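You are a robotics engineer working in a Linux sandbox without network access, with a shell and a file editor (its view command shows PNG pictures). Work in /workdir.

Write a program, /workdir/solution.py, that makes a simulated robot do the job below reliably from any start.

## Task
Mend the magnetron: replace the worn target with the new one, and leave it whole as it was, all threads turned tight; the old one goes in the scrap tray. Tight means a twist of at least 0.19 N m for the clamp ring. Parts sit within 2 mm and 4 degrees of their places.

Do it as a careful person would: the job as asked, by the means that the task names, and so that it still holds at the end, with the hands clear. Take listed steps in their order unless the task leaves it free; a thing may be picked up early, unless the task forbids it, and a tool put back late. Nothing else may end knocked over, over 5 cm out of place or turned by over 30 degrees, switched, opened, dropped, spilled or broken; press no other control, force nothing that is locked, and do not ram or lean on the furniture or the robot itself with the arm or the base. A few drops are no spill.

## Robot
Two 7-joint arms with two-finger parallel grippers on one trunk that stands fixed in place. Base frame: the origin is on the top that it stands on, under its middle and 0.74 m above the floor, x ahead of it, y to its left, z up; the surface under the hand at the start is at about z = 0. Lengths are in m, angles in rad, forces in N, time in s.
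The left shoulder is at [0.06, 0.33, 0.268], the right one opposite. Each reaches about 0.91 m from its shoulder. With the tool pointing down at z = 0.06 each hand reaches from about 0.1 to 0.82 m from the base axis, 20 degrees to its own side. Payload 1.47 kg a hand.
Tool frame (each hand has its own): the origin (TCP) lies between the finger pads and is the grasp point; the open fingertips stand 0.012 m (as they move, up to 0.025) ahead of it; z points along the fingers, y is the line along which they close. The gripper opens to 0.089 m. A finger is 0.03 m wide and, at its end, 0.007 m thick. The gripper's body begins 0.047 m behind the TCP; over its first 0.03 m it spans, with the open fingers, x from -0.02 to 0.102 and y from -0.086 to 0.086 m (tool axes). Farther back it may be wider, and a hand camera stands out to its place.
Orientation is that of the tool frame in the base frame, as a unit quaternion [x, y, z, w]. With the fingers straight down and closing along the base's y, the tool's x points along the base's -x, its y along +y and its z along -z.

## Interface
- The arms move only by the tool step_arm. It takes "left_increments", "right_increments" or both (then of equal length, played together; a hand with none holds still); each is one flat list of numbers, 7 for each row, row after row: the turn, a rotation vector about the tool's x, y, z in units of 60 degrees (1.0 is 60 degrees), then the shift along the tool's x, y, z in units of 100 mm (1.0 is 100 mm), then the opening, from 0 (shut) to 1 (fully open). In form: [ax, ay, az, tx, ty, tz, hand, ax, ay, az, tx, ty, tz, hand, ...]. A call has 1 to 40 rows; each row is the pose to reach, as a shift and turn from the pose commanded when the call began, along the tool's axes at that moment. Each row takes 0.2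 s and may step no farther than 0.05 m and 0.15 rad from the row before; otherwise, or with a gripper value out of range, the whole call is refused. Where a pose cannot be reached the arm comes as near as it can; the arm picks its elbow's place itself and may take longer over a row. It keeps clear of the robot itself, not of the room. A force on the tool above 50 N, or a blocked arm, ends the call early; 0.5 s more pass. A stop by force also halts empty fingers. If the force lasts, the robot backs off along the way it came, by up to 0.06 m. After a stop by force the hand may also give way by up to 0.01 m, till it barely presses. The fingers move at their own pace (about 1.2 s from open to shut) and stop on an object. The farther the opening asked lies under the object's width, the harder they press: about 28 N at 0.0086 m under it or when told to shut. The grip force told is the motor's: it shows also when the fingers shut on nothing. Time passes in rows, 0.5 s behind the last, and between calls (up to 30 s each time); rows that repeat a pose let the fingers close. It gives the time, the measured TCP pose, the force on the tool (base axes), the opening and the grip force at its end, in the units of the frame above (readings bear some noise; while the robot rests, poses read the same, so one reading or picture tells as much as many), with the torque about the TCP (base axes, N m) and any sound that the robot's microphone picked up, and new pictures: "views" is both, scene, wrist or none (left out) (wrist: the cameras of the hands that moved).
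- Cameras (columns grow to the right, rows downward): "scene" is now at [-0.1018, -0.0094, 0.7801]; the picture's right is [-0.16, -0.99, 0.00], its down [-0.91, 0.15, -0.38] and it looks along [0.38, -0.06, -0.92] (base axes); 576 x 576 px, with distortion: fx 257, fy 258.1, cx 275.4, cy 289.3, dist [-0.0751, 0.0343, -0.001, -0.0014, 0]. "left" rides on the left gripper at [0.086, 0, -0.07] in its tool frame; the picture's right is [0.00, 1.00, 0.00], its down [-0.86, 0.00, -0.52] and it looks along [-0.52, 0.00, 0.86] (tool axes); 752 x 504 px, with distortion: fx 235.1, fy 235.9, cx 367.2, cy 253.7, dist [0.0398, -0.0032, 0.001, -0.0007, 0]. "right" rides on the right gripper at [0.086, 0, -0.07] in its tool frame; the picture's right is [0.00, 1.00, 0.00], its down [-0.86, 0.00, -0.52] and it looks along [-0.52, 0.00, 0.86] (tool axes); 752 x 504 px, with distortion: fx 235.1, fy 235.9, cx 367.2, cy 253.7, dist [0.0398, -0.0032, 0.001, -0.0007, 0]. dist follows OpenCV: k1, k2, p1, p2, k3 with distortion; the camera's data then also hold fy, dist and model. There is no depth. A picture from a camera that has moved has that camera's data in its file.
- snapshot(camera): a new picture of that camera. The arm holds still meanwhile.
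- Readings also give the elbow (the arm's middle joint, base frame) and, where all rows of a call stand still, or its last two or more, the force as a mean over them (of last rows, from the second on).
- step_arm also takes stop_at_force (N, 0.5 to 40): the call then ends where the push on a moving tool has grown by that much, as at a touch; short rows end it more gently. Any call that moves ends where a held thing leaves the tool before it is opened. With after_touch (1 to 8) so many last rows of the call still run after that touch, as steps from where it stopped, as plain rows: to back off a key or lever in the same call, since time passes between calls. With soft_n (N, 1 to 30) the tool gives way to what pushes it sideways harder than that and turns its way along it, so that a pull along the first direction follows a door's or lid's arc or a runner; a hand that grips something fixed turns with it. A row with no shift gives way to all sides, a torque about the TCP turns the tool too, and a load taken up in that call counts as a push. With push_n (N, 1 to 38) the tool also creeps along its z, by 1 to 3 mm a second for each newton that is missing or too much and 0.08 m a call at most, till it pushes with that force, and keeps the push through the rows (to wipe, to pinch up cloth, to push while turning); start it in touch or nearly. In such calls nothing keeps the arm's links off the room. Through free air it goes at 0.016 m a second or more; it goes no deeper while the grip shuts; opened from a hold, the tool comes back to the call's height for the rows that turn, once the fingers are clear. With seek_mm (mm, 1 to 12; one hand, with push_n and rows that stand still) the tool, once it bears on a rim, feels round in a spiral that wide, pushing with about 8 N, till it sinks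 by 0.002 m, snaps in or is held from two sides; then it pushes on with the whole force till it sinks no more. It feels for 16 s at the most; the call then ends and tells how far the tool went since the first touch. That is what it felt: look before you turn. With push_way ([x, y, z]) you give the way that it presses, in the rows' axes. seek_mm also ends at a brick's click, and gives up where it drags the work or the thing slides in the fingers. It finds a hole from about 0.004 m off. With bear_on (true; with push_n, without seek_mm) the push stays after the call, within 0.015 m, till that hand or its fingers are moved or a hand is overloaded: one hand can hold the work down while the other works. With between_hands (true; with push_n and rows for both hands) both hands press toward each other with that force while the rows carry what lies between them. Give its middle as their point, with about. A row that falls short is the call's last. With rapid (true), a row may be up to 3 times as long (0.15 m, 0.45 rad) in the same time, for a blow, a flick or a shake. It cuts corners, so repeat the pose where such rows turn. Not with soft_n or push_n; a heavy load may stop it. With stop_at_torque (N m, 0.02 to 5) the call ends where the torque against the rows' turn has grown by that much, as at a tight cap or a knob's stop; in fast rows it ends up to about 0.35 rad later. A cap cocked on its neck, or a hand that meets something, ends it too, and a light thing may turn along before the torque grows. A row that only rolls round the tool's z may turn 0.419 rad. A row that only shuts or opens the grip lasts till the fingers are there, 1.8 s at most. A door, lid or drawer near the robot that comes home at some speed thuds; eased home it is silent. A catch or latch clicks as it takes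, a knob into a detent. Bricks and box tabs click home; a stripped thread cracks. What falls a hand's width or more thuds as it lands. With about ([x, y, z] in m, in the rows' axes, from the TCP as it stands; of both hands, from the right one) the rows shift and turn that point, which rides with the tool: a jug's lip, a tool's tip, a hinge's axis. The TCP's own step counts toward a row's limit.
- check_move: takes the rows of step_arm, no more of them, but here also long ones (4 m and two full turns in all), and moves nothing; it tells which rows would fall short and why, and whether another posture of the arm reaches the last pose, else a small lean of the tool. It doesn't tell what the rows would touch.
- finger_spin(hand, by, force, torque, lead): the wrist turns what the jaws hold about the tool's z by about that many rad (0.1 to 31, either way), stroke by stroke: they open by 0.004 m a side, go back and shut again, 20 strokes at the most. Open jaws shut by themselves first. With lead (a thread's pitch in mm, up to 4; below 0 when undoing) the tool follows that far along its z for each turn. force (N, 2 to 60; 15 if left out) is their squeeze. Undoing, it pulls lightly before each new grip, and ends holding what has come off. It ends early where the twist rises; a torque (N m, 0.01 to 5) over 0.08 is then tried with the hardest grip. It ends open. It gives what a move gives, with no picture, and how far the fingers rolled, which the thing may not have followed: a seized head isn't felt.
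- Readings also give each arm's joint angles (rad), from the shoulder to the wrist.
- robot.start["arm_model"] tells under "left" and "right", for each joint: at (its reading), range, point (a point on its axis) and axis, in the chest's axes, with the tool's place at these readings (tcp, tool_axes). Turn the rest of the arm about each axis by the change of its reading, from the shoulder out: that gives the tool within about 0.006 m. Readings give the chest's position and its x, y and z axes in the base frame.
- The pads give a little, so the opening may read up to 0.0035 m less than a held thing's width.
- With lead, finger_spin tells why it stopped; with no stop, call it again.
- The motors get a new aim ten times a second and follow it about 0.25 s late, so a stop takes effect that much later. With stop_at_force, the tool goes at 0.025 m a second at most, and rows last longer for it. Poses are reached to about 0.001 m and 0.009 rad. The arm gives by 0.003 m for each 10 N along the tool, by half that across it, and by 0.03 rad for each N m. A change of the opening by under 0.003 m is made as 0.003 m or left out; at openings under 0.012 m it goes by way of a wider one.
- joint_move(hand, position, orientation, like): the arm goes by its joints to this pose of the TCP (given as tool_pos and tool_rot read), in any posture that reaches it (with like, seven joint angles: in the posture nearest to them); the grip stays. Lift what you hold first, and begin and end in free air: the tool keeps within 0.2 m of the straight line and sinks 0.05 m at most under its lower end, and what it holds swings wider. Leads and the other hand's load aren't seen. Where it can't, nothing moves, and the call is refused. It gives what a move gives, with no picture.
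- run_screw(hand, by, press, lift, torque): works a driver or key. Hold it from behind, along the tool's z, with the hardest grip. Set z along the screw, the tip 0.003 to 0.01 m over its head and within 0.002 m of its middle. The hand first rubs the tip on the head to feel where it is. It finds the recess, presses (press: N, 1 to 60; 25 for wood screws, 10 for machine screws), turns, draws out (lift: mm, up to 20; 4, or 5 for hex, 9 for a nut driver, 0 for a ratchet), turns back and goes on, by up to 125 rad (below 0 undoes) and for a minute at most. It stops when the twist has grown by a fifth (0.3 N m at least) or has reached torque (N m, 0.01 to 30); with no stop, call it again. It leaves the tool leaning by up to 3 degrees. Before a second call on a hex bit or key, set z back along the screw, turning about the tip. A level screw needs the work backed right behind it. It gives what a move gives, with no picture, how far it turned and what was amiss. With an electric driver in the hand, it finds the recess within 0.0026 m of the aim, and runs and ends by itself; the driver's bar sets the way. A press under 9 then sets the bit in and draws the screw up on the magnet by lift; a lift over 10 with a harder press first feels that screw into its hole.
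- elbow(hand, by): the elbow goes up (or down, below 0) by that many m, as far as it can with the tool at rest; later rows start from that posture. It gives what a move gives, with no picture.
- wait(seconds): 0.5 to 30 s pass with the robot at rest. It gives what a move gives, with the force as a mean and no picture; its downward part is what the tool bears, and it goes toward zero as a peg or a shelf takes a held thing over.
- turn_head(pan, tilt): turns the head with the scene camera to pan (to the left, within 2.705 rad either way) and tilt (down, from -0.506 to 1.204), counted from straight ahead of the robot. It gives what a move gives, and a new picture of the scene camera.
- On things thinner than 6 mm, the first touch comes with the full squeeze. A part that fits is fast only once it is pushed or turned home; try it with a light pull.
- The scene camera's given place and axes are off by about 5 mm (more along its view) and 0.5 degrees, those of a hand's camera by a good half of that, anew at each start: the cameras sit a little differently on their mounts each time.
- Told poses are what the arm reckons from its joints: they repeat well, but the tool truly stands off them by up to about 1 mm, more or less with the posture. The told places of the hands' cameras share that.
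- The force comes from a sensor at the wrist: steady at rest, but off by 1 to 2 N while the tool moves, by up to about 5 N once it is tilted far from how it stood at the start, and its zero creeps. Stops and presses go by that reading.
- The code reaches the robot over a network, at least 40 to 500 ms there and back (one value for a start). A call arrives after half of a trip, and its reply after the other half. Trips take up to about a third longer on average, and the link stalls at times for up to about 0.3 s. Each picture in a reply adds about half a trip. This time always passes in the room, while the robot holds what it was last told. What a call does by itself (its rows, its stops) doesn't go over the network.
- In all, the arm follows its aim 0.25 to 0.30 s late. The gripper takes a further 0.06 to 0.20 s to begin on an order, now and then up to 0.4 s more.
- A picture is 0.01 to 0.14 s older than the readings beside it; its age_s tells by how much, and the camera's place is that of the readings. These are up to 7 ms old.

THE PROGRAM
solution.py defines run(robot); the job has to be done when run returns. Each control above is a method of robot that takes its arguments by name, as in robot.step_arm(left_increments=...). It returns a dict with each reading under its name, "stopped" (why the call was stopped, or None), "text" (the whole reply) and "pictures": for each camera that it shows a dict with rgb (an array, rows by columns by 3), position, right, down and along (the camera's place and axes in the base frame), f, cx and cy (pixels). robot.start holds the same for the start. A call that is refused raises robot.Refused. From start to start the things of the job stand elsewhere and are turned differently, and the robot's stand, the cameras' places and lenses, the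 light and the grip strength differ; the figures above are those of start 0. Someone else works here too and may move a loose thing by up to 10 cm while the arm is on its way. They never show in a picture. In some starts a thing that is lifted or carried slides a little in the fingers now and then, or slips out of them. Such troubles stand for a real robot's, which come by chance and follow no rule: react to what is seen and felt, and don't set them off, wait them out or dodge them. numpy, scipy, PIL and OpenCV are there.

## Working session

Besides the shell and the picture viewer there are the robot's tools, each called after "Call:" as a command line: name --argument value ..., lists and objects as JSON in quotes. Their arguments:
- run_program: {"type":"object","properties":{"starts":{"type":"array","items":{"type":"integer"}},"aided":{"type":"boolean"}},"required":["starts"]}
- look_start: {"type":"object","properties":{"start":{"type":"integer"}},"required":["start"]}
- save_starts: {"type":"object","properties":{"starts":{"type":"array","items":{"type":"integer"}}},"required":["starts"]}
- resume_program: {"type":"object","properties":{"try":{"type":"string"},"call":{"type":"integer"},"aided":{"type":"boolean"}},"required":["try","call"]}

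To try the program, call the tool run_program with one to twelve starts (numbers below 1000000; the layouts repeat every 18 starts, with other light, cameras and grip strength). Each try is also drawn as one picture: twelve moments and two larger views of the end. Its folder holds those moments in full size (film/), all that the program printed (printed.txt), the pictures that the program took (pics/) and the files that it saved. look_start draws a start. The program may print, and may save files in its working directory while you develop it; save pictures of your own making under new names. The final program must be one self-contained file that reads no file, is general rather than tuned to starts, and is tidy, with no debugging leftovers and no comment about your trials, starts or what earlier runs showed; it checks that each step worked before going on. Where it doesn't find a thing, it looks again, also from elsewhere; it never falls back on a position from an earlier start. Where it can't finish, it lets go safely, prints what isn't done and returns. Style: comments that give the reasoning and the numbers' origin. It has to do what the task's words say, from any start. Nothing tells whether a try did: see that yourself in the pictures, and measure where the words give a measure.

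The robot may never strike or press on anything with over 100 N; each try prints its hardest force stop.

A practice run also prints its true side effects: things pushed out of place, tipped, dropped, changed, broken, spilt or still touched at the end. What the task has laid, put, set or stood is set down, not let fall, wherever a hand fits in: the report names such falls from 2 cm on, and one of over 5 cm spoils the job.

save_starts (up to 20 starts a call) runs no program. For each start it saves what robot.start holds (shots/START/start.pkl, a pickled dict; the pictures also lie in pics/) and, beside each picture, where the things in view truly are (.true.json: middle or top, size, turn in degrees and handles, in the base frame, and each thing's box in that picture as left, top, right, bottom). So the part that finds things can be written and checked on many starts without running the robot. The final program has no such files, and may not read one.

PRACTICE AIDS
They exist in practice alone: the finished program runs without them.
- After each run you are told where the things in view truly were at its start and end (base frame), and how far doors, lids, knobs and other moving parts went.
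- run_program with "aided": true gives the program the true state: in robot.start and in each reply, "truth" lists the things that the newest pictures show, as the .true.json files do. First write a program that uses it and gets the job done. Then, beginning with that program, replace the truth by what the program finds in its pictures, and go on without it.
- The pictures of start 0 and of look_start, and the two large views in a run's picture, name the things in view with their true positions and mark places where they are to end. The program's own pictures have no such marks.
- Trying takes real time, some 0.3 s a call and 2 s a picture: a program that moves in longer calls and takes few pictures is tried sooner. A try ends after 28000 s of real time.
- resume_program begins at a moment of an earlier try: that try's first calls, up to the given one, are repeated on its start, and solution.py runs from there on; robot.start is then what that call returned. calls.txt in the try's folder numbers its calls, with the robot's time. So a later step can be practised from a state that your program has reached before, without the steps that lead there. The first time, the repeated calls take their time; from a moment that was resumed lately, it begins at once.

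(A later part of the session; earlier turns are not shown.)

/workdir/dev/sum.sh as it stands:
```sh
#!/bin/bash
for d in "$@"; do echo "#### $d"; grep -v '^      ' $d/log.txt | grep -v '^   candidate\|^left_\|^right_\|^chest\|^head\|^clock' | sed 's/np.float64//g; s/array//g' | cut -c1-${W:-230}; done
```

```bash
cd /workdir && head -c 28000 dev/p4_job.py
```

```text
# ---------------------------------------------------------------- the job

LEANS = (0.0, 0.2, 0.3)   # a lean gains reach near the bases; at 0.3 a target is held by 4 mm only
POST = 0.018              # height of the post on which the new target lies
PITCH = 0.0012            # the ring's thread: 3 turns raise it by 3.5 mm
TIGHT = 0.29              # N m: half as much again as asked, and less than the ring comes with


class Job:
    def __init__(self, robot):
        self.robot = robot
        self.shield, self.ring, self.worn, self.new = parts = make_parts()
        self.room = Room(parts)
        self.arms = [Arm(robot, "left"), Arm(robot, "right")]
        self.main = None    # the arm that works at the magnetron
        self.arm = None     # the arm that is out
        self.yaws = None    # first, middle and last yaw of a stroke of the main arm's wrist there

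    # ------------------------------------------------------------ finding things

    def scene(self, pan=0.0):
        return View(self.robot.turn_head(pan=pan, tilt=1.2)["pictures"]["scene"])

    def survey(self):
        """Turns both arms away and finds leaflet, magnetron, tray and new target."""
        for arm in self.arms:
            # The hand is about to turn round: up over the leaflet, and back from the wall.
            arm.move(np.r_[min(arm.pose[0], 0.34), arm.pose[1], 0.42, arm.pose[3:]])
        views = []
        for arm in self.arms:
            arm.swing(READY)
            views.append(arm.look())
            arm.swing(FOLDING)
            arm.swing(FOLDED)
        for pan in (0.0, 0.5, -0.5):
            views.append(self.scene(pan))
            score, foot, angle = see_leaflet(views[-1])
            log("leaflet", score, foot, np.degrees(angle), true("leaflet"))  #DBG
            if score > 0.5:
                break
        self.room.leaflet = Frame(foot, turn(angle * UP))
        self.shield.place = self.find(self.shield, views, [self.shield.seat])
        self.room.cathode = level(self.shield.place, 0.0)
        self.ring.place, self.worn.place = self.room.seat(self.ring), self.room.seat(self.worn)
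        self.find_tray(views, [0.25, 0.0], 0.6)
        self.new.place = self.find(self.new, views, [POST + self.new.height, self.new.height])
        self.room.rest = self.new.place
        self.main = max(self.arms, key=lambda arm: apart(arm.base, self.room.cathode))

    def find_tray(self, views, near, reach):
        score, middle, angle = max((see_tray(view, near, reach) for view in views), key=lambda seen: seen[0])
        log("tray", score, middle, np.degrees(angle), true("scrap tray"))  #DBG
        if score < 0.4:
            raise Trouble("the scrap tray is not in sight")
        self.room.tray = Frame(level(middle, 0.004), turn(angle * UP))

    def mistaken(self, view, part, place):
        """Whether a look-alike lies in that line of sight: a picture on the leaflet, or a part."""
        pixel = view.pixels(place)
        if self.room.backdrop(view.at_height(pixel, 0.0)[0], 0.0) > 0.01:
            return True
        return not part.hole and any(
            apart(view.at_height(pixel, other.place[2])[0], other.place) < other.radius + 0.005
            for other in self.room.parts if other is not part and other.place is not None)

    def find(self, part, views, heights):
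        """The place that looks most like the part in all views together."""
        best = (0.0, None)
        for view in views:
            for score, place in (found for z in heights for found in candidates(view, part, z)):
                if score > 0.5 and not self.mistaken(view, part, place):
                    # Things that merely share the colour score up to 0.45.
                    votes = [match_face(other, part, place, 0.015, [place[2]])[0] - 0.45 for other in views]
                    log("   candidate", part.name, place, round(score, 2), np.round(votes, 2))  #DBG
                    best = max(best, (np.sum(np.maximum(votes, 0)), place), key=lambda seen: seen[0])
        log("found", part.name, best, true(part))  #DBG
        if best[0] < 0.1:
            raise Lost(part, "is not in sight")
        return best[1]

    def search(self, part):
        """Looks for a part that is not where it was, from more and more places."""
        arm, views = self.arm, []
        heights = [part.height, POST + part.height, part.seat]
        for y in (arm.pose[1], -0.25, 0.25, 0.0):
            try:
                self.go(np.array([0.3, np.clip(y, -0.3, 0.3), 0.3, 0.0, 0.0]))
                views += [arm.look(), self.scene()]
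                part.place = self.find(part, views, heights)
                break
            except Trouble:
                continue
        else:
            raise Trouble("the %s is nowhere in sight" % part.name)
        part.mounted = bool(apart(part.place, self.room.cathode) < 0.02)

    def measure(self, part, view, near, reach, spread):
        """Fits the part's face within a reach of a place and a spread of its height; None if absent."""
        heights = near[2] + np.arange(-spread, spread + 1e-6, 0.003)
        score, place = match_face(view, part, near, reach, heights)
        fit = fit_face(view, part, place, None if spread else near[2]) if score > 0.5 else None
        log("   measure", part.name, "score %.2f" % score, mm(place), fit and (mm(fit.place), np.degrees(fit.axis[:2]).round(1), round(fit.share, 2)), true(part))  #DBG
        return fit if fit and fit.share > 0.4 else None

    def sight(self, part):
        """Looks from the hand at a loose part and notes its place."""
        view = self.arm.look(part)
        # The worn target is too dark for its size to tell its height.
        spread = 0.0 if part is self.worn else 0.009
        fit = self.measure(part, view, part.place, 0.02, spread)
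        if fit is None:
            part.place = self.find(part, [view], [part.height, POST + part.height])
            return
        floors = np.array([self.room.tray.place[2] * self.room.in_tray(fit.place), POST]) + part.height
        floor = floors[np.argmin(np.abs(floors - fit.place[2]))]
        part.place = fit.place
        if abs(floor - fit.place[2]) < 0.005:
            part.place = view.at_height(view.pixels(fit.place), floor)[0]

    def gauge(self):
        """Looks at the part between the fingers; notes where it sits and gives its lean."""
        arm, part = self.arm, self.arm.held
        fit = self.measure(part, arm.look(part), arm.tool.place + arm.tool.axes @ arm.hold, 0.01, 0.009)
        if fit is None:
            return None
        arm.hold = arm.tool.axes.T @ (fit.place - arm.tool.place)
        log("   hold", mm(arm.hold), "nominal", mm(hold_on(part, arm.pose[4])))  #DBG
        return float(np.arcsin(fit.axis @ heading(arm.pose[3])))

    # ------------------------------------------------------------ carrying things

    def use(self, arm):
        """Brings that arm out, after turning the other away."""
        if self.arm is not arm:
            if self.arm:
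                self.withdraw()
                self.arm.swing(FOLDING)
                self.arm.swing(FOLDED)
            self.arm = arm
            arm.swing(FOLDING)
            arm.swing(READY)

    def withdraw(self):
        self.go(np.r_[self.arm.base + [0.3, 0.0, 0.42], 0.0, 0.0])

    def go(self, goal):
        arm = self.arm
        way = self.room.way(arm.pose, goal, self.width(), arm.held)
        if way is None:
            raise Trouble("no clear way")
        arm.travel(*way)

    def width(self):
        return 2 * self.arm.held.radius if self.arm.held else self.arm.jaws

    def plan(self, part, place, lean):
        """A pose in which the hand has room and reach to take the part at that place, or None."""
        arm = self.arm
        poses = [pose_for(place, yaw, lean, hold_on(part, lean)) for yaw in arm.yaws(place)]
        room = [sum(self.room.clear([low], 2 * part.radius + 0.016, None, part, margin)
                    for margin in (0.008, 0.025)) for low in poses]
        for space, low in sorted(zip(room, poses), key=lambda option: -option[0]):
            way = space and self.room.way(arm.pose, raised(low, HOVER), self.width(), arm.held)
            if way and arm.reaches(way + [low]):
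                return low
        return None

    def pick(self, part, lean=0.0):
        """Takes a loose part up. It may have been moved, so it is looked at down to the last."""
        arm = self.arm
        for _ in range(4):
            low, planned = self.plan(part, part.place, lean), part.place
            if low is None:
                raise Trouble("the %s is out of reach" % part.name)
            self.go(raised(low, HOVER))
            arm.spread(2 * part.radius + 0.02)
            self.sight(part)
            if apart(part.place, planned) < 0.025:
                break
        else:
            raise Lost(part, "doesn't keep its place")
        arm.hold = hold_on(part, lean)
        # From here the fingertips are 8 mm above the part.
        over = part.height - part.tips + 0.008
        arm.travel(raised(pose_for(part.place, low[3], lean, arm.hold), over), stop_at_force=6)
        planned = part.place
        self.sight(part)
        if apart(part.place, planned) > 0.012:
            raise Trouble("the %s has been moved" % part.name)
        low = pose_for(part.place, low[3], lean, arm.hold)
        arm.travel(raised(low, over))
        arm.travel(low, step=0.004, stop_at_force=5)
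        arm.grip(part)
        arm.travel(raised(low, HOVER), step=0.015)

    def put(self, places, lean=0.0):
        """Sets the held part down at the first of these places that is in reach."""
        arm, part = self.arm, self.arm.held
        for place in places:
            low = self.plan(part, place, lean)
            if low is not None:
                break
        else:
            raise Trouble("no place for the %s is in reach" % part.name)
        self.go(raised(low, HOVER))
        # A part may have slid down in the fingers; any touch from 15 mm up is something in the way.
        arm.travel(raised(low, 0.015), step=0.005, stop_at_force=4)
        if not arm.touch(0.025, 1.0):
            raise Trouble("the %s found no ground" % part.name)
        part.place, part.mounted = level(arm.tool.place + arm.tool.axes @ arm.hold, place[2]), False
        arm.spread(2 * part.radius + 0.014)
        arm.travel(raised(low, HOVER), step=0.015)
        self.sight(part)

    def set_aside(self, arms=None, lean=0.0):
        part = self.arm.held
        self.put(self.room.free_spots(part, arms or [self.main], self.room.cathode), lean)

    def tray_spots(self):
        """Places in the tray: its middle, or a little off where that is too near to a base."""
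        tray = self.room.tray
        return [tray.place + tray.axes @ [x, y, self.worn.height] for x, y in ((0, 0), (0.005, 0.018), (0.005, -0.018))]

    def shuttle(self, part, places):
        """Carries a loose part to one of the places, with whichever arm and lean reach both."""
        for arm in sorted(self.arms, key=lambda arm: arm is not self.arm):
            for lean in LEANS:
                # Upright, a hand gets from 0.18 to 0.72 m from its base; a lean brings it nearer.
                def within(place):
                    return 0.17 - 0.2 * lean < apart(place, arm.base) < 0.74
                near = [place for place in places(arm) if within(place)]
                if near and within(part.place):
                    self.use(arm)
                    if (self.plan(part, part.place, lean) is not None
                            and any(self.plan(part, place, lean) is not None for place in near)):
                        self.pick(part, lean)
                        return lean
        raise Trouble("neither arm reaches the %s" % part.name)

    def fetch(self, part):
        """Gets a loose part into the main hand, upright; from an awkward place by way of the bench."""
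        def spots(arm):
            return self.room.free_spots(part, [arm, self.main], self.room.cathode)

        self.use(self.main)
        if apart(part.place, self.main.base) > 0.74 or self.plan(part, part.place, 0.0) is None:
            lean = self.shuttle(part, spots)
            self.put(spots(self.arm), lean)
            self.use(self.main)
        self.pick(part)

    # ------------------------------------------------------------ work at the magnetron

    def at_seat(self, part, yaw=None):
        """The pose for gripping a part on the magnetron."""
        return pose_for(self.room.seat(part), self.yaws[1] if yaw is None else yaw, 0.0, hold_on(part, 0.0))

    def go_over(self, pose):
        self.use(self.main)
        self.go(raised(pose, TRAVEL - pose[2]))

    def feel_shield(self):
        """Sets the fingertips on the shield's 10 mm wide top and gives its height."""
        arm, opening = self.main, 0.041
        top = pose_for(self.room.seat(self.shield), self.yaws[1], 0.0, fingertips(opening) * UP)
        arm.travel(raised(top, 0.025))
        arm.spread(opening)
        arm.settle(raised(top, 0.012))
        if not arm.touch(0.018):
            raise Lost(self.shield, "is not on the magnetron")
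        return arm.tool.place[2] - fingertips(opening)

    def find_stroke(self):
        """Comes over the magnetron and finds how far the wrist can turn there."""
        self.use(self.main)
        arm, shield = self.main, self.shield
        for yaw in arm.yaws(shield.place):
            way = self.room.way(arm.pose, np.r_[shield.place[:2], TRAVEL, yaw, 0.0], OPEN, None)
            if way and arm.reaches(way + [self.at_seat(shield, yaw)]):
                break
        else:
            raise Trouble("the magnetron is out of reach")
        arm.travel(*way)
        # The stroke grows to either side in steps of 15 degrees, up to 120 in all.
        ends = [yaw, yaw]
        for _ in range(8):
            for side, by in enumerate(np.radians([-15, 15])):
                wider = ends[side] + by
                if ends[1] - ends[0] < 2.0 and arm.reaches([self.at_seat(shield, wider + by / 3)]):
                    ends[side] = wider
        if ends[1] - ends[0] < 0.7:
            raise Trouble("the wrist has no room to turn at the magnetron")
        self.yaws = [ends[0], np.mean(ends), ends[1]]

    def find_axis(self):
        """Finds the magnetron's axis and height in the main arm's own readings."""
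        self.find_stroke()
        arm, shield = self.main, self.shield
        first, middle, last = self.yaws
        # The camera's error turns with the hand, so looks from two sides part it from the place.
        rows, seen = [], []
        for yaw in (first, last):
            arm.travel(np.r_[self.room.cathode[:2], 0.18, yaw, 0.0], still=1)
            fit = self.measure(shield, arm.look(), self.room.seat(shield), 0.025, 0.0)
            if fit is None:
                raise Lost(shield, "is not where it seemed to be")
            rows.append(np.c_[np.eye(2), arm.tool.axes[:2, :2]])
            seen.append(fit.place[:2])
        self.room.cathode = level(np.linalg.solve(np.vstack(rows), np.concatenate(seen)), 0.0)
        log("axis by sight", mm(self.room.cathode))  #DBG
        self.room.cathode[2] = self.feel_shield() - shield.seat
        # Fingers that shut on the shield draw the tool onto its axis, along their closing line.
        lines, offsets = [], []
        for yaw in self.yaws:
            self.reach_for(shield, yaw)
            arm.grip(shield)
            lines.append(arm.tool.axes[:2, 1])
            offsets.append(lines[-1] @ arm.tool.place[:2])
            arm.spread(OPEN)
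        self.room.cathode[:2] = np.linalg.lstsq(lines, offsets, rcond=None)[0]
        log("axis by touch", mm(self.room.cathode), mm(np.array(lines) @ self.room.cathode[:2] - offsets), np.degrees(self.yaws))  #DBG

    def learn_bias(self, part):
        """Compares where the camera sees a mounted part with where it is known to be."""
        arm = self.main
        fit = self.measure(part, arm.look(), self.room.seat(part), 0.01, 0.009)
        if fit is None:
            raise Lost(part, "is not seen on the magnetron")
        log("bias", part.name, mm(arm.tool.axes.T @ (fit.place - self.room.seat(part))))  #DBG
        return arm.tool.axes.T @ (fit.place - self.room.seat(part))

    def reach_for(self, part, yaw=None):
        """Puts the open fingers round a part on the magnetron."""
        arm, low = self.main, self.at_seat(part, yaw)
        over = raised(low, part.height - part.tips + 0.008)
        if self.arm is arm and apart(arm.pose, low) < 0.01:
            arm.travel(raised(arm.pose, max(over[2] - arm.pose[2], 0.0)))
        else:
            self.go_over(low)
        arm.jaws = 2 * part.radius + 0.016
        arm.travel(raised(over, 0.005), still=3)
        arm.travel(low, step=0.004, stop_at_force=5)
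        arm.hold = hold_on(part, 0.0)

    def lift_off(self, part):
        """Draws the gripped part straight up off the magnetron."""
        arm = self.main
        arm.move(raised(arm.pose, 0.016), step=0.002)
        arm.travel(raised(arm.pose, TRAVEL - arm.pose[2]), step=0.012)
        part.mounted = False

    def take_off_shield(self):
        if self.shield.mounted:
            self.reach_for(self.shield)
            self.main.bias[self.shield] = self.learn_bias(self.shield)
            self.main.grip(self.shield)
            self.gauge()  #DBG
            self.lift_off(self.shield)
            self.set_aside()

    def take_off_ring(self):
        """Unscrews the right-hand thread stroke by stroke, with a light pull after each."""
        arm, ring = self.main, self.ring
        if not ring.mounted:
            return
        first, _, last = self.yaws
        self.reach_for(ring)
        if ring not in arm.bias:
            # The ring's edges are the sharpest, and the targets are held at about its place.
            arm.bias.update(dict.fromkeys((ring, self.worn, self.new), self.learn_bias(ring)))
        start, rise = self.at_seat(ring, first), PITCH * (last - first) / (2 * np.pi)
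        # Twice the thread's 3 turns, in case the fingers slip.
        for stroke in range(int(12 * np.pi / (last - first))):
            start[2] = self.room.seat(ring)[2] + arm.hold[2] + min(stroke * rise, 3 * PITCH)
            arm.travel(start)
            arm.grip(ring)
            arm.move(start + [0, 0, 0.0016, last - first, 0])
            if not arm.move(raised(arm.pose, 0.008), step=0.001, stop_at_force=4):
                break
            arm.spread(2 * ring.radius + 0.012)
        else:
            raise Trouble("the clamp ring doesn't come loose")
        log("ring free after", stroke + 1)  #DBG
        self.gauge()  #DBG
        self.lift_off(ring)
        self.set_aside()

    def scrap_worn_target(self):
        worn, lean = self.worn, 0.0
        if worn.mounted:
            self.reach_for(worn)
            self.main.grip(worn)
            self.lift_off(worn)
            if not any(0.17 < apart(spot, self.main.base) < 0.72 and self.plan(worn, spot, 0.0) is not None
                       for spot in self.tray_spots()):
                self.set_aside(self.arms)
        if not self.arm.held:
            if self.room.in_tray(worn.place, worn.radius - 0.004):
                return
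            lean = self.shuttle(worn, lambda arm: self.tray_spots())
        self.put(self.tray_spots(), lean)
        self.find_tray([self.arm.look()], self.room.tray.place, 0.12)
        if not self.room.in_tray(worn.place, worn.radius - 0.004):
            raise Trouble("the worn target is not in the tray")

    def offer(self, part, rim, seated):
        """Lowers the held part onto the magnetron, trying round the axis till it goes in.

        Off the axis it bears at the height "rim" above its seat; seated() tells whether it is in.
        """
        arm = self.main
        self.go_over(self.at_seat(part))
        arm.travel(raised(self.at_seat(part), rim + 0.018))
        lean = self.gauge()
        log("   lean", lean and np.degrees(lean))  #DBG
        low = pose_for(self.room.seat(part), self.yaws[1], 0.0, arm.hold)
        low[:2] += {"ring": [0.0015, -0.001], "new target": [-0.002, 0.001]}.get(part.name, 0)  #DBG
        arm.settle(raised(low, rim + 0.004))
        arm.touch(rim + 0.008)
        log("   offered at", mm(arm.tool.place - low[:3]), true(part))  #DBG
        arm.move(arm.pose, still=3, push_n=5, seek_mm=3)
        log("   sought", mm(arm.tool.place - low[:3]), arm.text)  #DBG
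        gap = arm.tool.place[2] - low[2]
        self.gauge()  #DBG
        if not seated(gap):
            raise Trouble("the %s doesn't go onto its seat" % part.name)
        part.place, part.mounted = self.room.seat(part), True

    def held_all_round(self):
        """Whether the pocket's wall stops the target on all four sides."""
        arm, middle, pushes = self.main, self.main.pose, []
        for way in circle(4):
            arm.move(middle + np.r_[0.003 * way, 0, 0], step=0.001, still=1)
            pushes.append(-arm.force @ way)
        arm.move(middle, step=0.001)
        log("   pushes", np.round(pushes, 1))  #DBG
        return min(pushes[0] + pushes[2], pushes[1] + pushes[3]) > 5

    def fit_new_target(self):
        arm, new = self.main, self.new
        self.fetch(new)
        self.offer(new, 0.002, lambda gap: self.held_all_round())
        arm.spread(2 * new.radius + 0.014)
        arm.travel(raised(arm.pose, 0.012))
        fit = self.measure(new, arm.look(new), self.room.seat(new), 0.008, 0.003)
        log("   target off by", fit and mm(fit.place - self.room.seat(new)))  #DBG

    def fit_ring(self):
        arm, ring = self.main, self.ring
        first, middle, last = self.yaws
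        self.fetch(ring)
        self.offer(ring, 0.007, lambda gap: gap < 0.005)
        turned = 0.0
        for _ in range(int(12 * np.pi / (last - first))):
            arm.spread(2 * ring.radius + 0.012)
            start = raised(self.at_seat(ring, last), max(3 * PITCH - PITCH * turned / (2 * np.pi), 0.0))
            arm.travel(start)
            arm.grip(ring)
            stopped = arm.move(raised(start, -0.0016), start + [0, 0, -0.002, first - last, 0], stop_at_torque=0.15)
            turned += last - arm.pose[3]
            log("   turned", np.degrees(turned), true(ring))  #DBG
            if stopped:
                break
        else:
            raise Trouble("the clamp ring doesn't get tight")
        arm.spread(2 * ring.radius + 0.012)
        arm.travel(self.at_seat(ring, last))
        free = arm.twist
        arm.grip(ring)
        while arm.twist - free < TIGHT:
            if arm.pose[3] < first:
                raise Trouble("the clamp ring doesn't get tight")
            arm.move(arm.pose - [0, 0, 0, 0.05, 0], still=1)
        arm.spread(2 * ring.radius + 0.016)
        arm.travel(self.at_seat(ring))
        fit = self.measure(ring, arm.look(ring), self.room.seat(ring), 0.006, 0.003)
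        log("   ring off by", mm(fit.place - self.room.seat(ring)))  #DBG
        arm.travel(raised(arm.pose, TRAVEL - arm.pose[2]))

    def fit_shield(self):
        arm, shield = self.main, self.shield
        self.fetch(shield)
        self.offer(shield, 0.045, lambda gap: gap < 0.006)
        arm.spread(2 * shield.radius + 0.016)
        arm.travel(raised(arm.pose, 0.045), step=0.015)
        top = self.feel_shield()
        log("   shield proud by", mm(top - self.room.seat(shield)[2]))  #DBG
        while "heard" not in arm.text and arm.force[2] < 40:
            arm.move(raised(arm.pose, -0.001), still=1)
        arm.move(raised(arm.pose, 0.03), step=0.005)
        top = self.feel_shield()
        log("   shield proud by", mm(top - self.room.seat(shield)[2]))  #DBG
        arm.travel(raised(arm.pose, 0.04))

    # ------------------------------------------------------------ the order of work

    def attempt(self, step):
        """Runs a step, and again after putting right what went wrong."""
        for tries_left in range(4, -1, -1):
            log("==", step.__name__)  #DBG
            try:
                return step()
            except (Trouble, self.robot.Refused) as trouble:
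                log("!! TROUBLE", repr(trouble), true())  #DBG
                if not tries_left or not self.arm:
                    raise
                self.let_go()
                if isinstance(trouble, Lost):
                    self.search(trouble.part)

    def let_go(self):
        """Frees the hand: it backs up, and sets down what it holds."""
        arm = self.arm
        if not arm.held:
            arm.spread(max(arm.opening, arm.jaws) + 0.012)
        arm.move(raised(arm.pose, np.clip(TRAVEL - arm.pose[2], 0.0, 0.09)), step=0.012)
        if arm.held:
            self.set_aside([arm, self.main], arm.pose[4])


def run(robot):
    debug(robot)  #DBG
    job = Job(robot)
    steps = [(job.survey, "finding the parts"),
             (job.find_axis, "measuring the magnetron"),
             (job.take_off_shield, "taking the shield off"),
             (job.take_off_ring, "unscrewing the clamp ring"),
             (job.scrap_worn_target, "scrapping the worn target"),
             (job.fit_new_target, "fitting the new target"),
             (job.fit_ring, "tightening the clamp ring"),
             (job.fit_shield, "pressing the shield home")]
    try:
        while steps:
            job.attempt(steps[0][0])
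            steps.pop(0)
        job.withdraw()
    except (Trouble, robot.Refused) as trouble:
        print("Stopped: %s. Not done: %s." % (trouble, ", ".join(name for _, name in steps)))
```

```bash
cd /workdir && ls runs/014_start0 runs/014_start0/film && cat runs/014_start0/printed.txt | head -20 && W=200 bash dev/sum.sh runs/014_start0
```

```text
runs/014_start0:
calls.txt
film
film.png
log.txt
pics
printed.txt
solution.py

runs/014_start0/film:
00_0s.png
01_25s.png
02_61s.png
03_87s.png
04_130s.png
05_162s.png
06_238s.png
07_299s.png
08_421s.png
09_525s.png
10_687s.png
11_730s.png
#### runs/014_start0
== survey
leaflet 0.9780634880065918 [0.4   0.003 0.   ] 4.0 TRUE@2 leaflet [0.487, -0.003, 0.133] yaw -85.0 tilt 0
found shield ((1.2594764471054076), ([ 0.1512, -0.0935,  0.135 ])) TRUE@11 shield [0.15, -0.1, 0.11] yaw -90.0 tilt 0
tray 0.9955279231071472 [0.19 0.14 0.  ] 0.0 TRUE@2 scrap tray [0.19, 0.14, 0.011] yaw -90.0 tilt 0
found new target ((1.0155877828598023), ([ 0.2745, -0.2093,  0.028 ])) TRUE@11 new target [0.273, -0.216, 0.023] yaw -113.0 tilt 0
== find_axis
   measure shield score 0.95 [ 149.4 -100.6  135. ] (([ 149., -101.,  135.]), ([0. , 0.3]), (0.75)) TRUE@25 shield [0.15, -0.1, 0.11] yaw -90.0 tilt 0
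   measure shield score 0.93 [154.8 -98.8 135. ] (([154.2, -99.4, 135. ]), ([-0.4, -0.6]), (0.76)) TRUE@27 shield [0.15, -0.1, 0.11] yaw -90.0 tilt 0
axis by sight [151.1 -98.7   0. ]
axis by touch [151.  -98.8  -1.5] [-0.  0. -0.] [-105.  -45.   15.]
== take_off_shield
   measure shield score 0.80 [ 151.1 -101.   136.5] (([ 152.1, -101.6,  137.2]), ([-0.2,  0.2]), (0.64)) TRUE@51 shield [0.151, -0.1, 0.11] yaw -90.0 tilt 0
bias shield [ 2.7  1.2 -3.7]
   measure shield score 0.78 [151.3 -99.4 133.6] (([150.4, -98.2, 132.8]), ([ 0.3, -0.3]), (0.71)) TRUE@53 shield [0.151, -0.1, 0.11] yaw -90.0 tilt 0
   hold [-1.   0.3 -7.1] nominal [ 0.   0.  -7.9]
   measure shield score 0.94 [319.5 -59.7  47. ] (([319.4, -59.7,  47.1]), ([-1.2, -0.1]), (0.83)) TRUE@63 shield [0.319, -0.061, 0.025] yaw -45.0 tilt 0
== take_off_ring
   measure ring score 0.91 [ 151.2 -101.1  131.5] (([ 150.6, -100.6,  131. ]), ([0.1, 0.2]), (0.93)) TRUE@67 ring [0.15, -0.1, 0.121] yaw -90.0 tilt 0
bias ring [ 0.9  1.6 -2.5]
ring free after 10
   measure ring score 0.87 [151.3 -98.4 140.9] (([151.3, -98.2, 140.9]), ([-0.2, -0. ]), (0.92)) TRUE@117 ring [0.15, -0.099, 0.133] yaw 27.0 tilt 0
   hold [-0.  -0.2  8.5] nominal [0.  0.  8.5]
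   measure ring score 0.99 [320.   39.4  15. ] (([320.1,  39. ,  15.6]), ([-0.2,  0.3]), (0.89)) TRUE@127 ring [0.32, 0.039, 0.009] yaw -78.0 tilt 0
== scrap_worn_target
   measure worn target score 0.76 [193.9 140.   14. ] (([193.8, 140.2,  14. ]), ([0. , 0.8]), (0.79)) TRUE@143 worn target [0.189, 0.138, 0.009] yaw -45.0 tilt 0
tray 0.8913790583610535 [0.198 0.14  0.   ] 0.0 TRUE@144 scrap tray [0.19, 0.14, 0.011] yaw -90.0 tilt 0
== fit_new_target
   measure new target score 0.67 [ 274.5 -217.8   28. ] (([ 275. , -217.2,   27.9]), ([-0.1, -1.4]), (0.72)) TRUE@149 new target [0.273, -0.216, 0.023] yaw -113.0 tilt 0
   measure new target score 0.89 [ 275.  -217.2   28. ] (([ 275.5, -217. ,   28. ]), ([ 0.7, -0.5]), (0.82)) TRUE@151 new target [0.273, -0.216, 0.023] yaw -113.0 tilt 0
   measure new target score 0.79 [149.6 -97.2 146.6] (([150.7, -98. , 147.3]), ([ 2.6, -0.2]), (0.85)) TRUE@158 new target [0.148, -0.098, 0.143] yaw -114.0 tilt 0
   hold [-0.6 -0.3 17.8] nominal [ 0.   0.  18.5]
   lean 1.9477322345725605
   offered at [ 0.6 -0.1  2.7] TRUE@162 new target [0.147, -0.098, 0.125] yaw -113.0 tilt 1
   sought [ 3.8 -2.4  0.1] clock: 378.5
left joints allow a turn about the tool's z of: [3.491, -2.443]
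the left tool went since the first touch: [0.0031, -0.0021, -0.0027]
   measure new target score 0.76 [ 154.3 -102.3  129.6] (([ 153. , -100.5,  127.5]), ([ 2., -1.]), (0.88)) TRUE@164 new target [0.15, -0.1, 0.123] yaw -112.0 tilt 0
   hold [-0.3 -0.2 16.9] nominal [ 0.   0.  18.5]
   pushes [8.  9.4 1.9 6.4]
   measure new target score 0.89 [ 154.7 -101.8  129.5] (([ 153.6, -100.8,  127.8]), ([ 1.5, -0.7]), (0.92)) TRUE@172 new target [0.15, -0.1, 0.123] yaw -111.0 tilt 0
   target off by [ 2.6 -2.1  1.3]
== fit_ring
   measure ring score 1.00 [320.1  39.4  15. ] (([320.3,  39.4,  15.1]), ([-0.3, -0.5]), (0.9)) TRUE@177 ring [0.32, 0.039, 0.009] yaw -78.0 tilt 0
   measure ring score 0.99 [320.3  38.9  18. ] (([320. ,  39.7,  17.1]), ([-0.3, -0. ]), (0.92)) TRUE@179 ring [0.32, 0.039, 0.009] yaw -78.0 tilt 0
   measure ring score 0.85 [151.3 -98.9 153.7] (([150.7, -98.1, 153.1]), ([ 0.7, -0.4]), (0.88)) TRUE@186 ring [0.15, -0.099, 0.146] yaw -33.0 tilt 0
   hold [-1.  -0.1  9.1] nominal [0.  0.  8.5]
   lean 0.7544255792282927
   offered at [-0.3  0.   8.1] TRUE@190 ring [0.152, -0.101, 0.129] yaw -33.0 tilt 0
   sought [-1.5  0.9  3. ] clock: 428.6
left joints allow a turn about the tool's z of: [3.665, -2.443]
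the left tool went since the first touch: [-0.0015, 0.0009, -0.005]
stopped in row 4 (left hand): it sank and bears again, or is held from two sides; the commanded pose is now the measured one
   measure ring score 0.82 [151.  -98.8 131.5] (([151.2, -99. , 131.6]), ([0.4, 0. ]), (0.83)) TRUE@192 ring [0.15, -0.1, 0.124] yaw -33.0 tilt 0
   hold [-0.8 -0.1  9. ] nominal [-0.   0.   8.5]
   turned 119.99999999999997 TRUE@196 ring [0.15, -0.1, 0.124] yaw -153.0 tilt 0
   turned 239.99999999999994 TRUE@200 ring [0.15, -0.1, 0.123] yaw 87.0 tilt 0
   turned 359.9999999999999 TRUE@204 ring [0.15, -0.1, 0.123] yaw -33.0 tilt 0
   turned 479.9999999999999 TRUE@208 ring [0.15, -0.1, 0.123] yaw -153.0 tilt 0
   turned 599.9999999999998 TRUE@212 ring [0.15, -0.1, 0.122] yaw 87.0 tilt 0
   turned 719.9999999999998 TRUE@216 ring [0.15, -0.1, 0.122] yaw -32.0 tilt 0
   turned 839.9999999999998 TRUE@220 ring [0.15, -0.1, 0.122] yaw -152.0 tilt 0
   turned 959.9999999999998 TRUE@224 ring [0.15, -0.1, 0.121] yaw 88.0 tilt 0
   turned 1063.3792907021307 TRUE@228 ring [0.15, -0.1, 0.121] yaw -15.0 tilt 0
   measure ring score 0.82 [151.  -98.3 128.5] (([151.4, -99.1, 129.2]), ([0.1, 0.1]), (0.89)) TRUE@238 ring [0.15, -0.1, 0.121] yaw -26.0 tilt 0
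   ring off by [ 0.4 -0.3  0.7]
== fit_shield
   measure shield score 0.08 [317.3 -76.9  44. ] None TRUE@244 shield [0.291, -0.111, 0.025] yaw -45.0 tilt 0
found shield ((0.09058498144149779), ([ 0.2933, -0.1105,  0.05  ])) TRUE@244 shield [0.291, -0.111, 0.025] yaw -45.0 tilt 0
!! TROUBLE Lost('the shield is not in sight') ['TRUE@244 ground shield [0.291, -0.111, 0.025] yaw -45.0 tilt 0', 'TRUE@244 clamp ring [0.15, -0.1, 0.121] yaw -26.0 tilt 0', 'TRUE@244 worn target [0.18
found shield ((0.9469092845916748), ([ 0.2965, -0.1116,  0.05  ])) TRUE@249 shield [0.291, -0.111, 0.025] yaw -45.0 tilt 0
== fit_shield
   measure shield score 0.93 [ 292.1 -108.7   47. ] (([ 291.3, -109.2,   47.5]), ([-0.3,  0.8]), (0.88)) TRUE@254 shield [0.291, -0.111, 0.025] yaw -45.0 tilt 0
   measure shield score 0.89 [ 292.7 -111.9   50. ] (([ 292. , -109.9,   48.2]), ([0. , 0.8]), (0.81)) TRUE@256 shield [0.291, -0.111, 0.025] yaw -45.0 tilt 0
   measure shield score 0.81 [149.8 -98.2 196.3] (([148.8, -97.5, 195.7]), ([-0.1,  0.2]), (0.73)) TRUE@263 shield [0.149, -0.099, 0.172] yaw -45.0 tilt 0
   hold [-2.2  0.2 -7.3] nominal [ 0.   0.  -7.9]
   lean -0.20771960918666868
   offered at [ 0.1 -0.3  8.4] TRUE@268 shield [0.15, -0.1, 0.111] yaw -40.0 tilt 1
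   sought [-0.9  1.   8.7] clock: 614.4
left joints allow a turn about the tool's z of: [3.665, -2.443]
the left tool went since the first touch: [-0.0009, 0.0012, 0.0002]
stopped in row 4 (left hand): it sank and bears again, or is held from two sides; the commanded pose is now the measured one
   measure shield score 0.71 [151.1 -99.1 136.3] (([149.6, -97.4, 134.4]), ([0.6, 0.6]), (0.69)) TRUE@270 shield [0.15, -0.099, 0.111] yaw -40.0 tilt 1
   hold [-2.9  0.2  0.5] nominal [ 0.4  0.  -7.9]
!! TROUBLE Trouble("the shield doesn't go onto its seat") ['TRUE@270 ground shield [0.15, -0.099, 0.111] yaw -40.0 tilt 1', 'TRUE@270 clamp ring [0.15, -0.1, 0.121] yaw -26.0 tilt 0', 'TRUE@270 worn t
   measure shield score 0.95 [317.7 -59.9  47. ] (([317.5, -59.6,  47.6]), ([-1.2,  0.2]), (0.83)) TRUE@279 shield [0.317, -0.061, 0.025] yaw 5.0 tilt 0
== fit_shield
   measure shield score 0.94 [317.1 -59.7  47. ] (([317.5, -59.7,  47.6]), ([-1.3, -0.2]), (0.83)) TRUE@284 shield [0.317, -0.061, 0.025] yaw 5.0 tilt 0
   measure shield score 0.94 [319.2 -59.7  50. ] (([317.2, -59.8,  48.2]), ([-1.3,  0. ]), (0.75)) TRUE@286 shield [0.317, -0.061, 0.025] yaw 5.0 tilt 0
   measure shield score 0.78 [150.5 -97.6 196.7] (([149.7, -97.1, 196. ]), ([0.2, 0.5]), (0.69)) TRUE@293 shield [0.15, -0.098, 0.173] yaw -40.0 tilt 0
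   hold [-1.9  0.2 -7.2] nominal [ 0.   0.  -7.9]
   lean -0.22601823144353467
   offered at [-0.2 -0.1  1.1] TRUE@298 shield [0.151, -0.1, 0.111] yaw -40.0 tilt 1
   sought [-0.6 -0.7  0.9] clock: 687.2
left joints allow a turn about the tool's z of: [4.363, -2.443]
the left tool went since the first touch: [-0.0005, -0.0006, -0.0003]
   measure shield score 0.78 [149.8 -98.8 134.5] (([150.1, -99.1, 134.5]), ([ 0.6, -0.5]), (0.72)) TRUE@300 shield [0.15, -0.101, 0.111] yaw -41.0 tilt 1
   hold [-2.5  0.2 -7.2] nominal [-0.6  0.  -7.9]
   shield proud by 1.2
   shield proud by 0.4
```

View /workdir/start0/pics/000_scene.png

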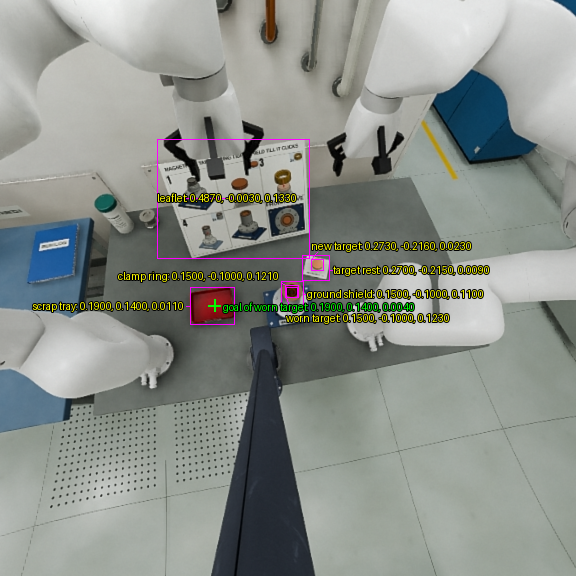

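```bash
cd /workdir && ls runs/014_start0/pics | head -50; ls /tmp/*.png | head -50; cat runs/014_start0/calls.txt | head -30; cat dev/mont.py; tail -30 runs/015_start1/log.txt | cut -c1-250
```

```text
000_left.json
000_left.png
000_right.json
000_right.png
000_scene.json
000_scene.png
005_left.json
005_left.png
010_right.json
010_right.png
014_scene.json
014_scene.png
030_left.json
030_left.png
033_left.json
033_left.png
066_left.json
066_left.png
069_left.json
069_left.png
081_left.json
081_left.png
086_left.json
086_left.png
148_left.json
148_left.png
160_left.json
160_left.png
177_left.json
177_left.png
179_left.json
179_left.png
184_left.json
184_left.png
186_left.json
186_left.png
194_left.json
194_left.png
201_left.json
201_left.png
209_left.json
209_left.png
215_left.json
215_left.png
217_left.json
217_left.png
224_left.json
224_left.png
231_left.json
231_left.png
/tmp/a.png
/tmp/b.png
/tmp/m0.png
/tmp/m1.png
/tmp/m2.png
1 0.9 s step_arm
2 2.4 s step_arm
3 6.0 s joint_move
4 7.0 s step_arm
5 10.5 s joint_move
6 12.6 s joint_move
7 16.3 s joint_move
8 17.4 s step_arm
9 20.7 s joint_move
10 23.6 s joint_move
11 25.1 s turn_head
12 29.8 s joint_move
13 32.9 s joint_move
14 33.3 s check_move
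15 37.0 s step_arm
16 37.4 s check_move
17 37.7 s check_move
18 38.0 s check_move
19 38.3 s check_move
20 38.6 s check_move
21 38.9 s check_move
22 39.2 s check_move
23 39.5 s check_move
24 42.4 s step_arm
25 43.4 s step_arm
26 48.1 s step_arm
27 49.2 s step_arm
28 52.1 s step_arm
29 54.1 s step_arm
30 55.2 s step_arm
import sys, cv2, numpy as np
# mont.py out cols scale file[:x0,y0,x1,y1][:r] ...
out, cols, sc = sys.argv[1], int(sys.argv[2]), float(sys.argv[3])
ims=[]
for a in sys.argv[4:]:
    parts=a.split(':'); im=cv2.imread(parts[0])
    for p in parts[1:]:
        if p=='r': im=im[::-1,::-1]
        else:
            x0,y0,x1,y1=map(int,p.split(',')); im=im[y0:y1,x0:x1]
    ims.append(cv2.resize(np.ascontiguousarray(im),None,fx=sc,fy=sc,interpolation=cv2.INTER_CUBIC if sc>1 else cv2.INTER_AREA))
h=max(i.shape[0] for i in ims); w=max(i.shape[1] for i in ims)
rows=(len(ims)+cols-1)//cols
W=np.zeros((rows*h,cols*w,3),np.uint8)
for k,i in enumerate(ims): W[k//cols*h:k//cols*h+i.shape[0],k%cols*w:k%cols*w+i.shape[1]]=i
cv2.imwrite(out,W)
      #11 turn_head {'pan': 0.0, 'tilt': 1.2}
leaflet 0.9756175994873046 [0.344  0.2547 0.    ] 12.000000000000002 TRUE@6 leaflet [0.435, 0.263, 0.133] yaw -77.0 tilt 0
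   candidate shield [0.1494 0.1991 0.135 ] 0.77 [0.32 0.39 0.48]
   candidate shield [0.1517 0.1918 0.135 ] 0.84 [0.32 0.39 0.47]
   candidate shield [0.1483 0.2044 0.135 ] 0.93 [0.32 0.39 0.48]
found shield (np.float64(1.1848843336105346), array([0.1483, 0.2044, 0.135 ])) TRUE@11 shield [0.15, 0.2, 0.11] yaw -90.0 tilt 0
tray 0.9941477179527283 [0.19 0.44 0.  ] 0.0 TRUE@5 scrap tray [0.19, 0.44, 0.011] yaw -90.0 tilt 0
   candidate new target [0.4733 0.0481 0.028 ] 0.57 [ 0.12 -0.25 -0.45]
   candidate new target [0.4741 0.0375 0.01  ] 0.56 [ 0.11 -0.4  -0.45]
   candidate new target [0.1283 0.0395 0.028 ] 0.94 [-0.08  0.49  0.52]
   candidate new target [0.1161 0.0533 0.01  ] 0.95 [-0.08  0.5   0.53]
   candidate new target [0.1251 0.0493 0.028 ] 0.98 [-0.07  0.48  0.53]
   candidate new target [0.1305 0.0505 0.01  ] 0.98 [-0.09  0.5   0.53]
found new target (np.float64(1.0367743134498597), array([0.1161, 0.0533, 0.01  ])) TRUE@11 new target [0.126, 0.045, 0.023] yaw -64.0 tilt 0
      #12 t=27.1 r [ 233.7 -673.2  384.2] e [0. 0. 0.] yaw -63 tilt [0.1 0.1] F [0.3 0.3 0. ] Tz 0.0 op 0.0888 0.1 {'swing': [-1.141, -0.298, 0.031, 1.897, 0.01, 1.541, -0.012]}
      #13 t=30.0 r [ 366.6 -330.4  438.9] e [0. 0. 0.] yaw -0 tilt [ 0.2 -0.2] F [0.2 0.2 0.1] Tz 0.0 op 0.0888 0.1 {'swing': [0.0, -0.499, 0.0, 1.897, -0.002, 1.74, 0.002]}
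      #14 t=33.6 r [300.8  60.6 249.9] e [ 0.8 -0.7 -0.1] yaw -0 tilt [ 0.1 -0.1] F [ 0.   0.3 -0.1] Tz 0.01 op 0.0888 0.1 
      #15 t=34.8 r [239.7 143.  209.6] e [-0.3 -0.1 -0.4] yaw -0 tilt [-0.  -0.2] F [-0.3  0.8 -0.1] Tz 0.0 op 0.0888 0.1 
      #16 t=35.6 l [-246.8  769.5  330.7] e [0. 0. 0.] yaw 125 tilt [-0.   0.2] F [-0.4  0.  -0.2] Tz 0.0 op 0.0888 0.1 {'swing': [-2.114, 0.201, -0.079, 1.501, 0.017, 1.438, -0.012]}
MAP -2.18 0.0887 0.127  -105  -90  -75  -60  -45  -30  -15    0   15   30   45   60   75    o    o
MAP -2.18 0.074 0.127  -105  -90  -75  -60  -45  -30  -15    0   15   30   45   60   75    o    o
MAP -2.18 0.061 0.138  -105  -90  -75  -60  -45  -30  -15    0   15   30   45   60   75    o    o
      #62 t=42.7 l [-10.6 860.9 330.5] e [0. 0. 0.] yaw 98 tilt [-0.1  0.1] F [-0.2  0.   0.1] Tz 0.0 op 0.0888 0.2 {'swing': [-1.66, 0.201, -0.049, 1.501, 0.009, 1.44, -0.005]}
MAP -1.7 0.0887 0.127  -105  -90  -75  -60  -45  -30  -15    o    o    o   45   60    o    o    o
MAP -1.7 0.074 0.127  -105  -90  -75  -60  -45  -30  -15    o    o    o   45   60    o    o    o
MAP -1.7 0.061 0.138  -105  -90  -75  -60  -45  -30  -15    o    o    o   45   60    o    o    o
      #108 t=49.7 l [-426.2  558.4  330.4] e [0. 0. 0.] yaw 155 tilt [-0.  -0.1] F [ 0.1 -0.2 -0.1] Tz 0.0 op 0.0888 0.1 {'swing': [-2.663, 0.208, -0.045, 1.491, 0.009, 1.443, -0.007]}
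MAP -2.7 0.0887 0.127  -105  -90  -75  -60  -45  -30  -15    0   15    o    o   60   75   90    o
MAP -2.7 0.074 0.127  -105  -90  -75  -60  -45  -30  -15    0   15    o    o   60   75   90    o
MAP -2.7 0.061 0.138  -105  -90  -75  -60  -45  -30  -15    0   15    o    o   60   75   90    o
```

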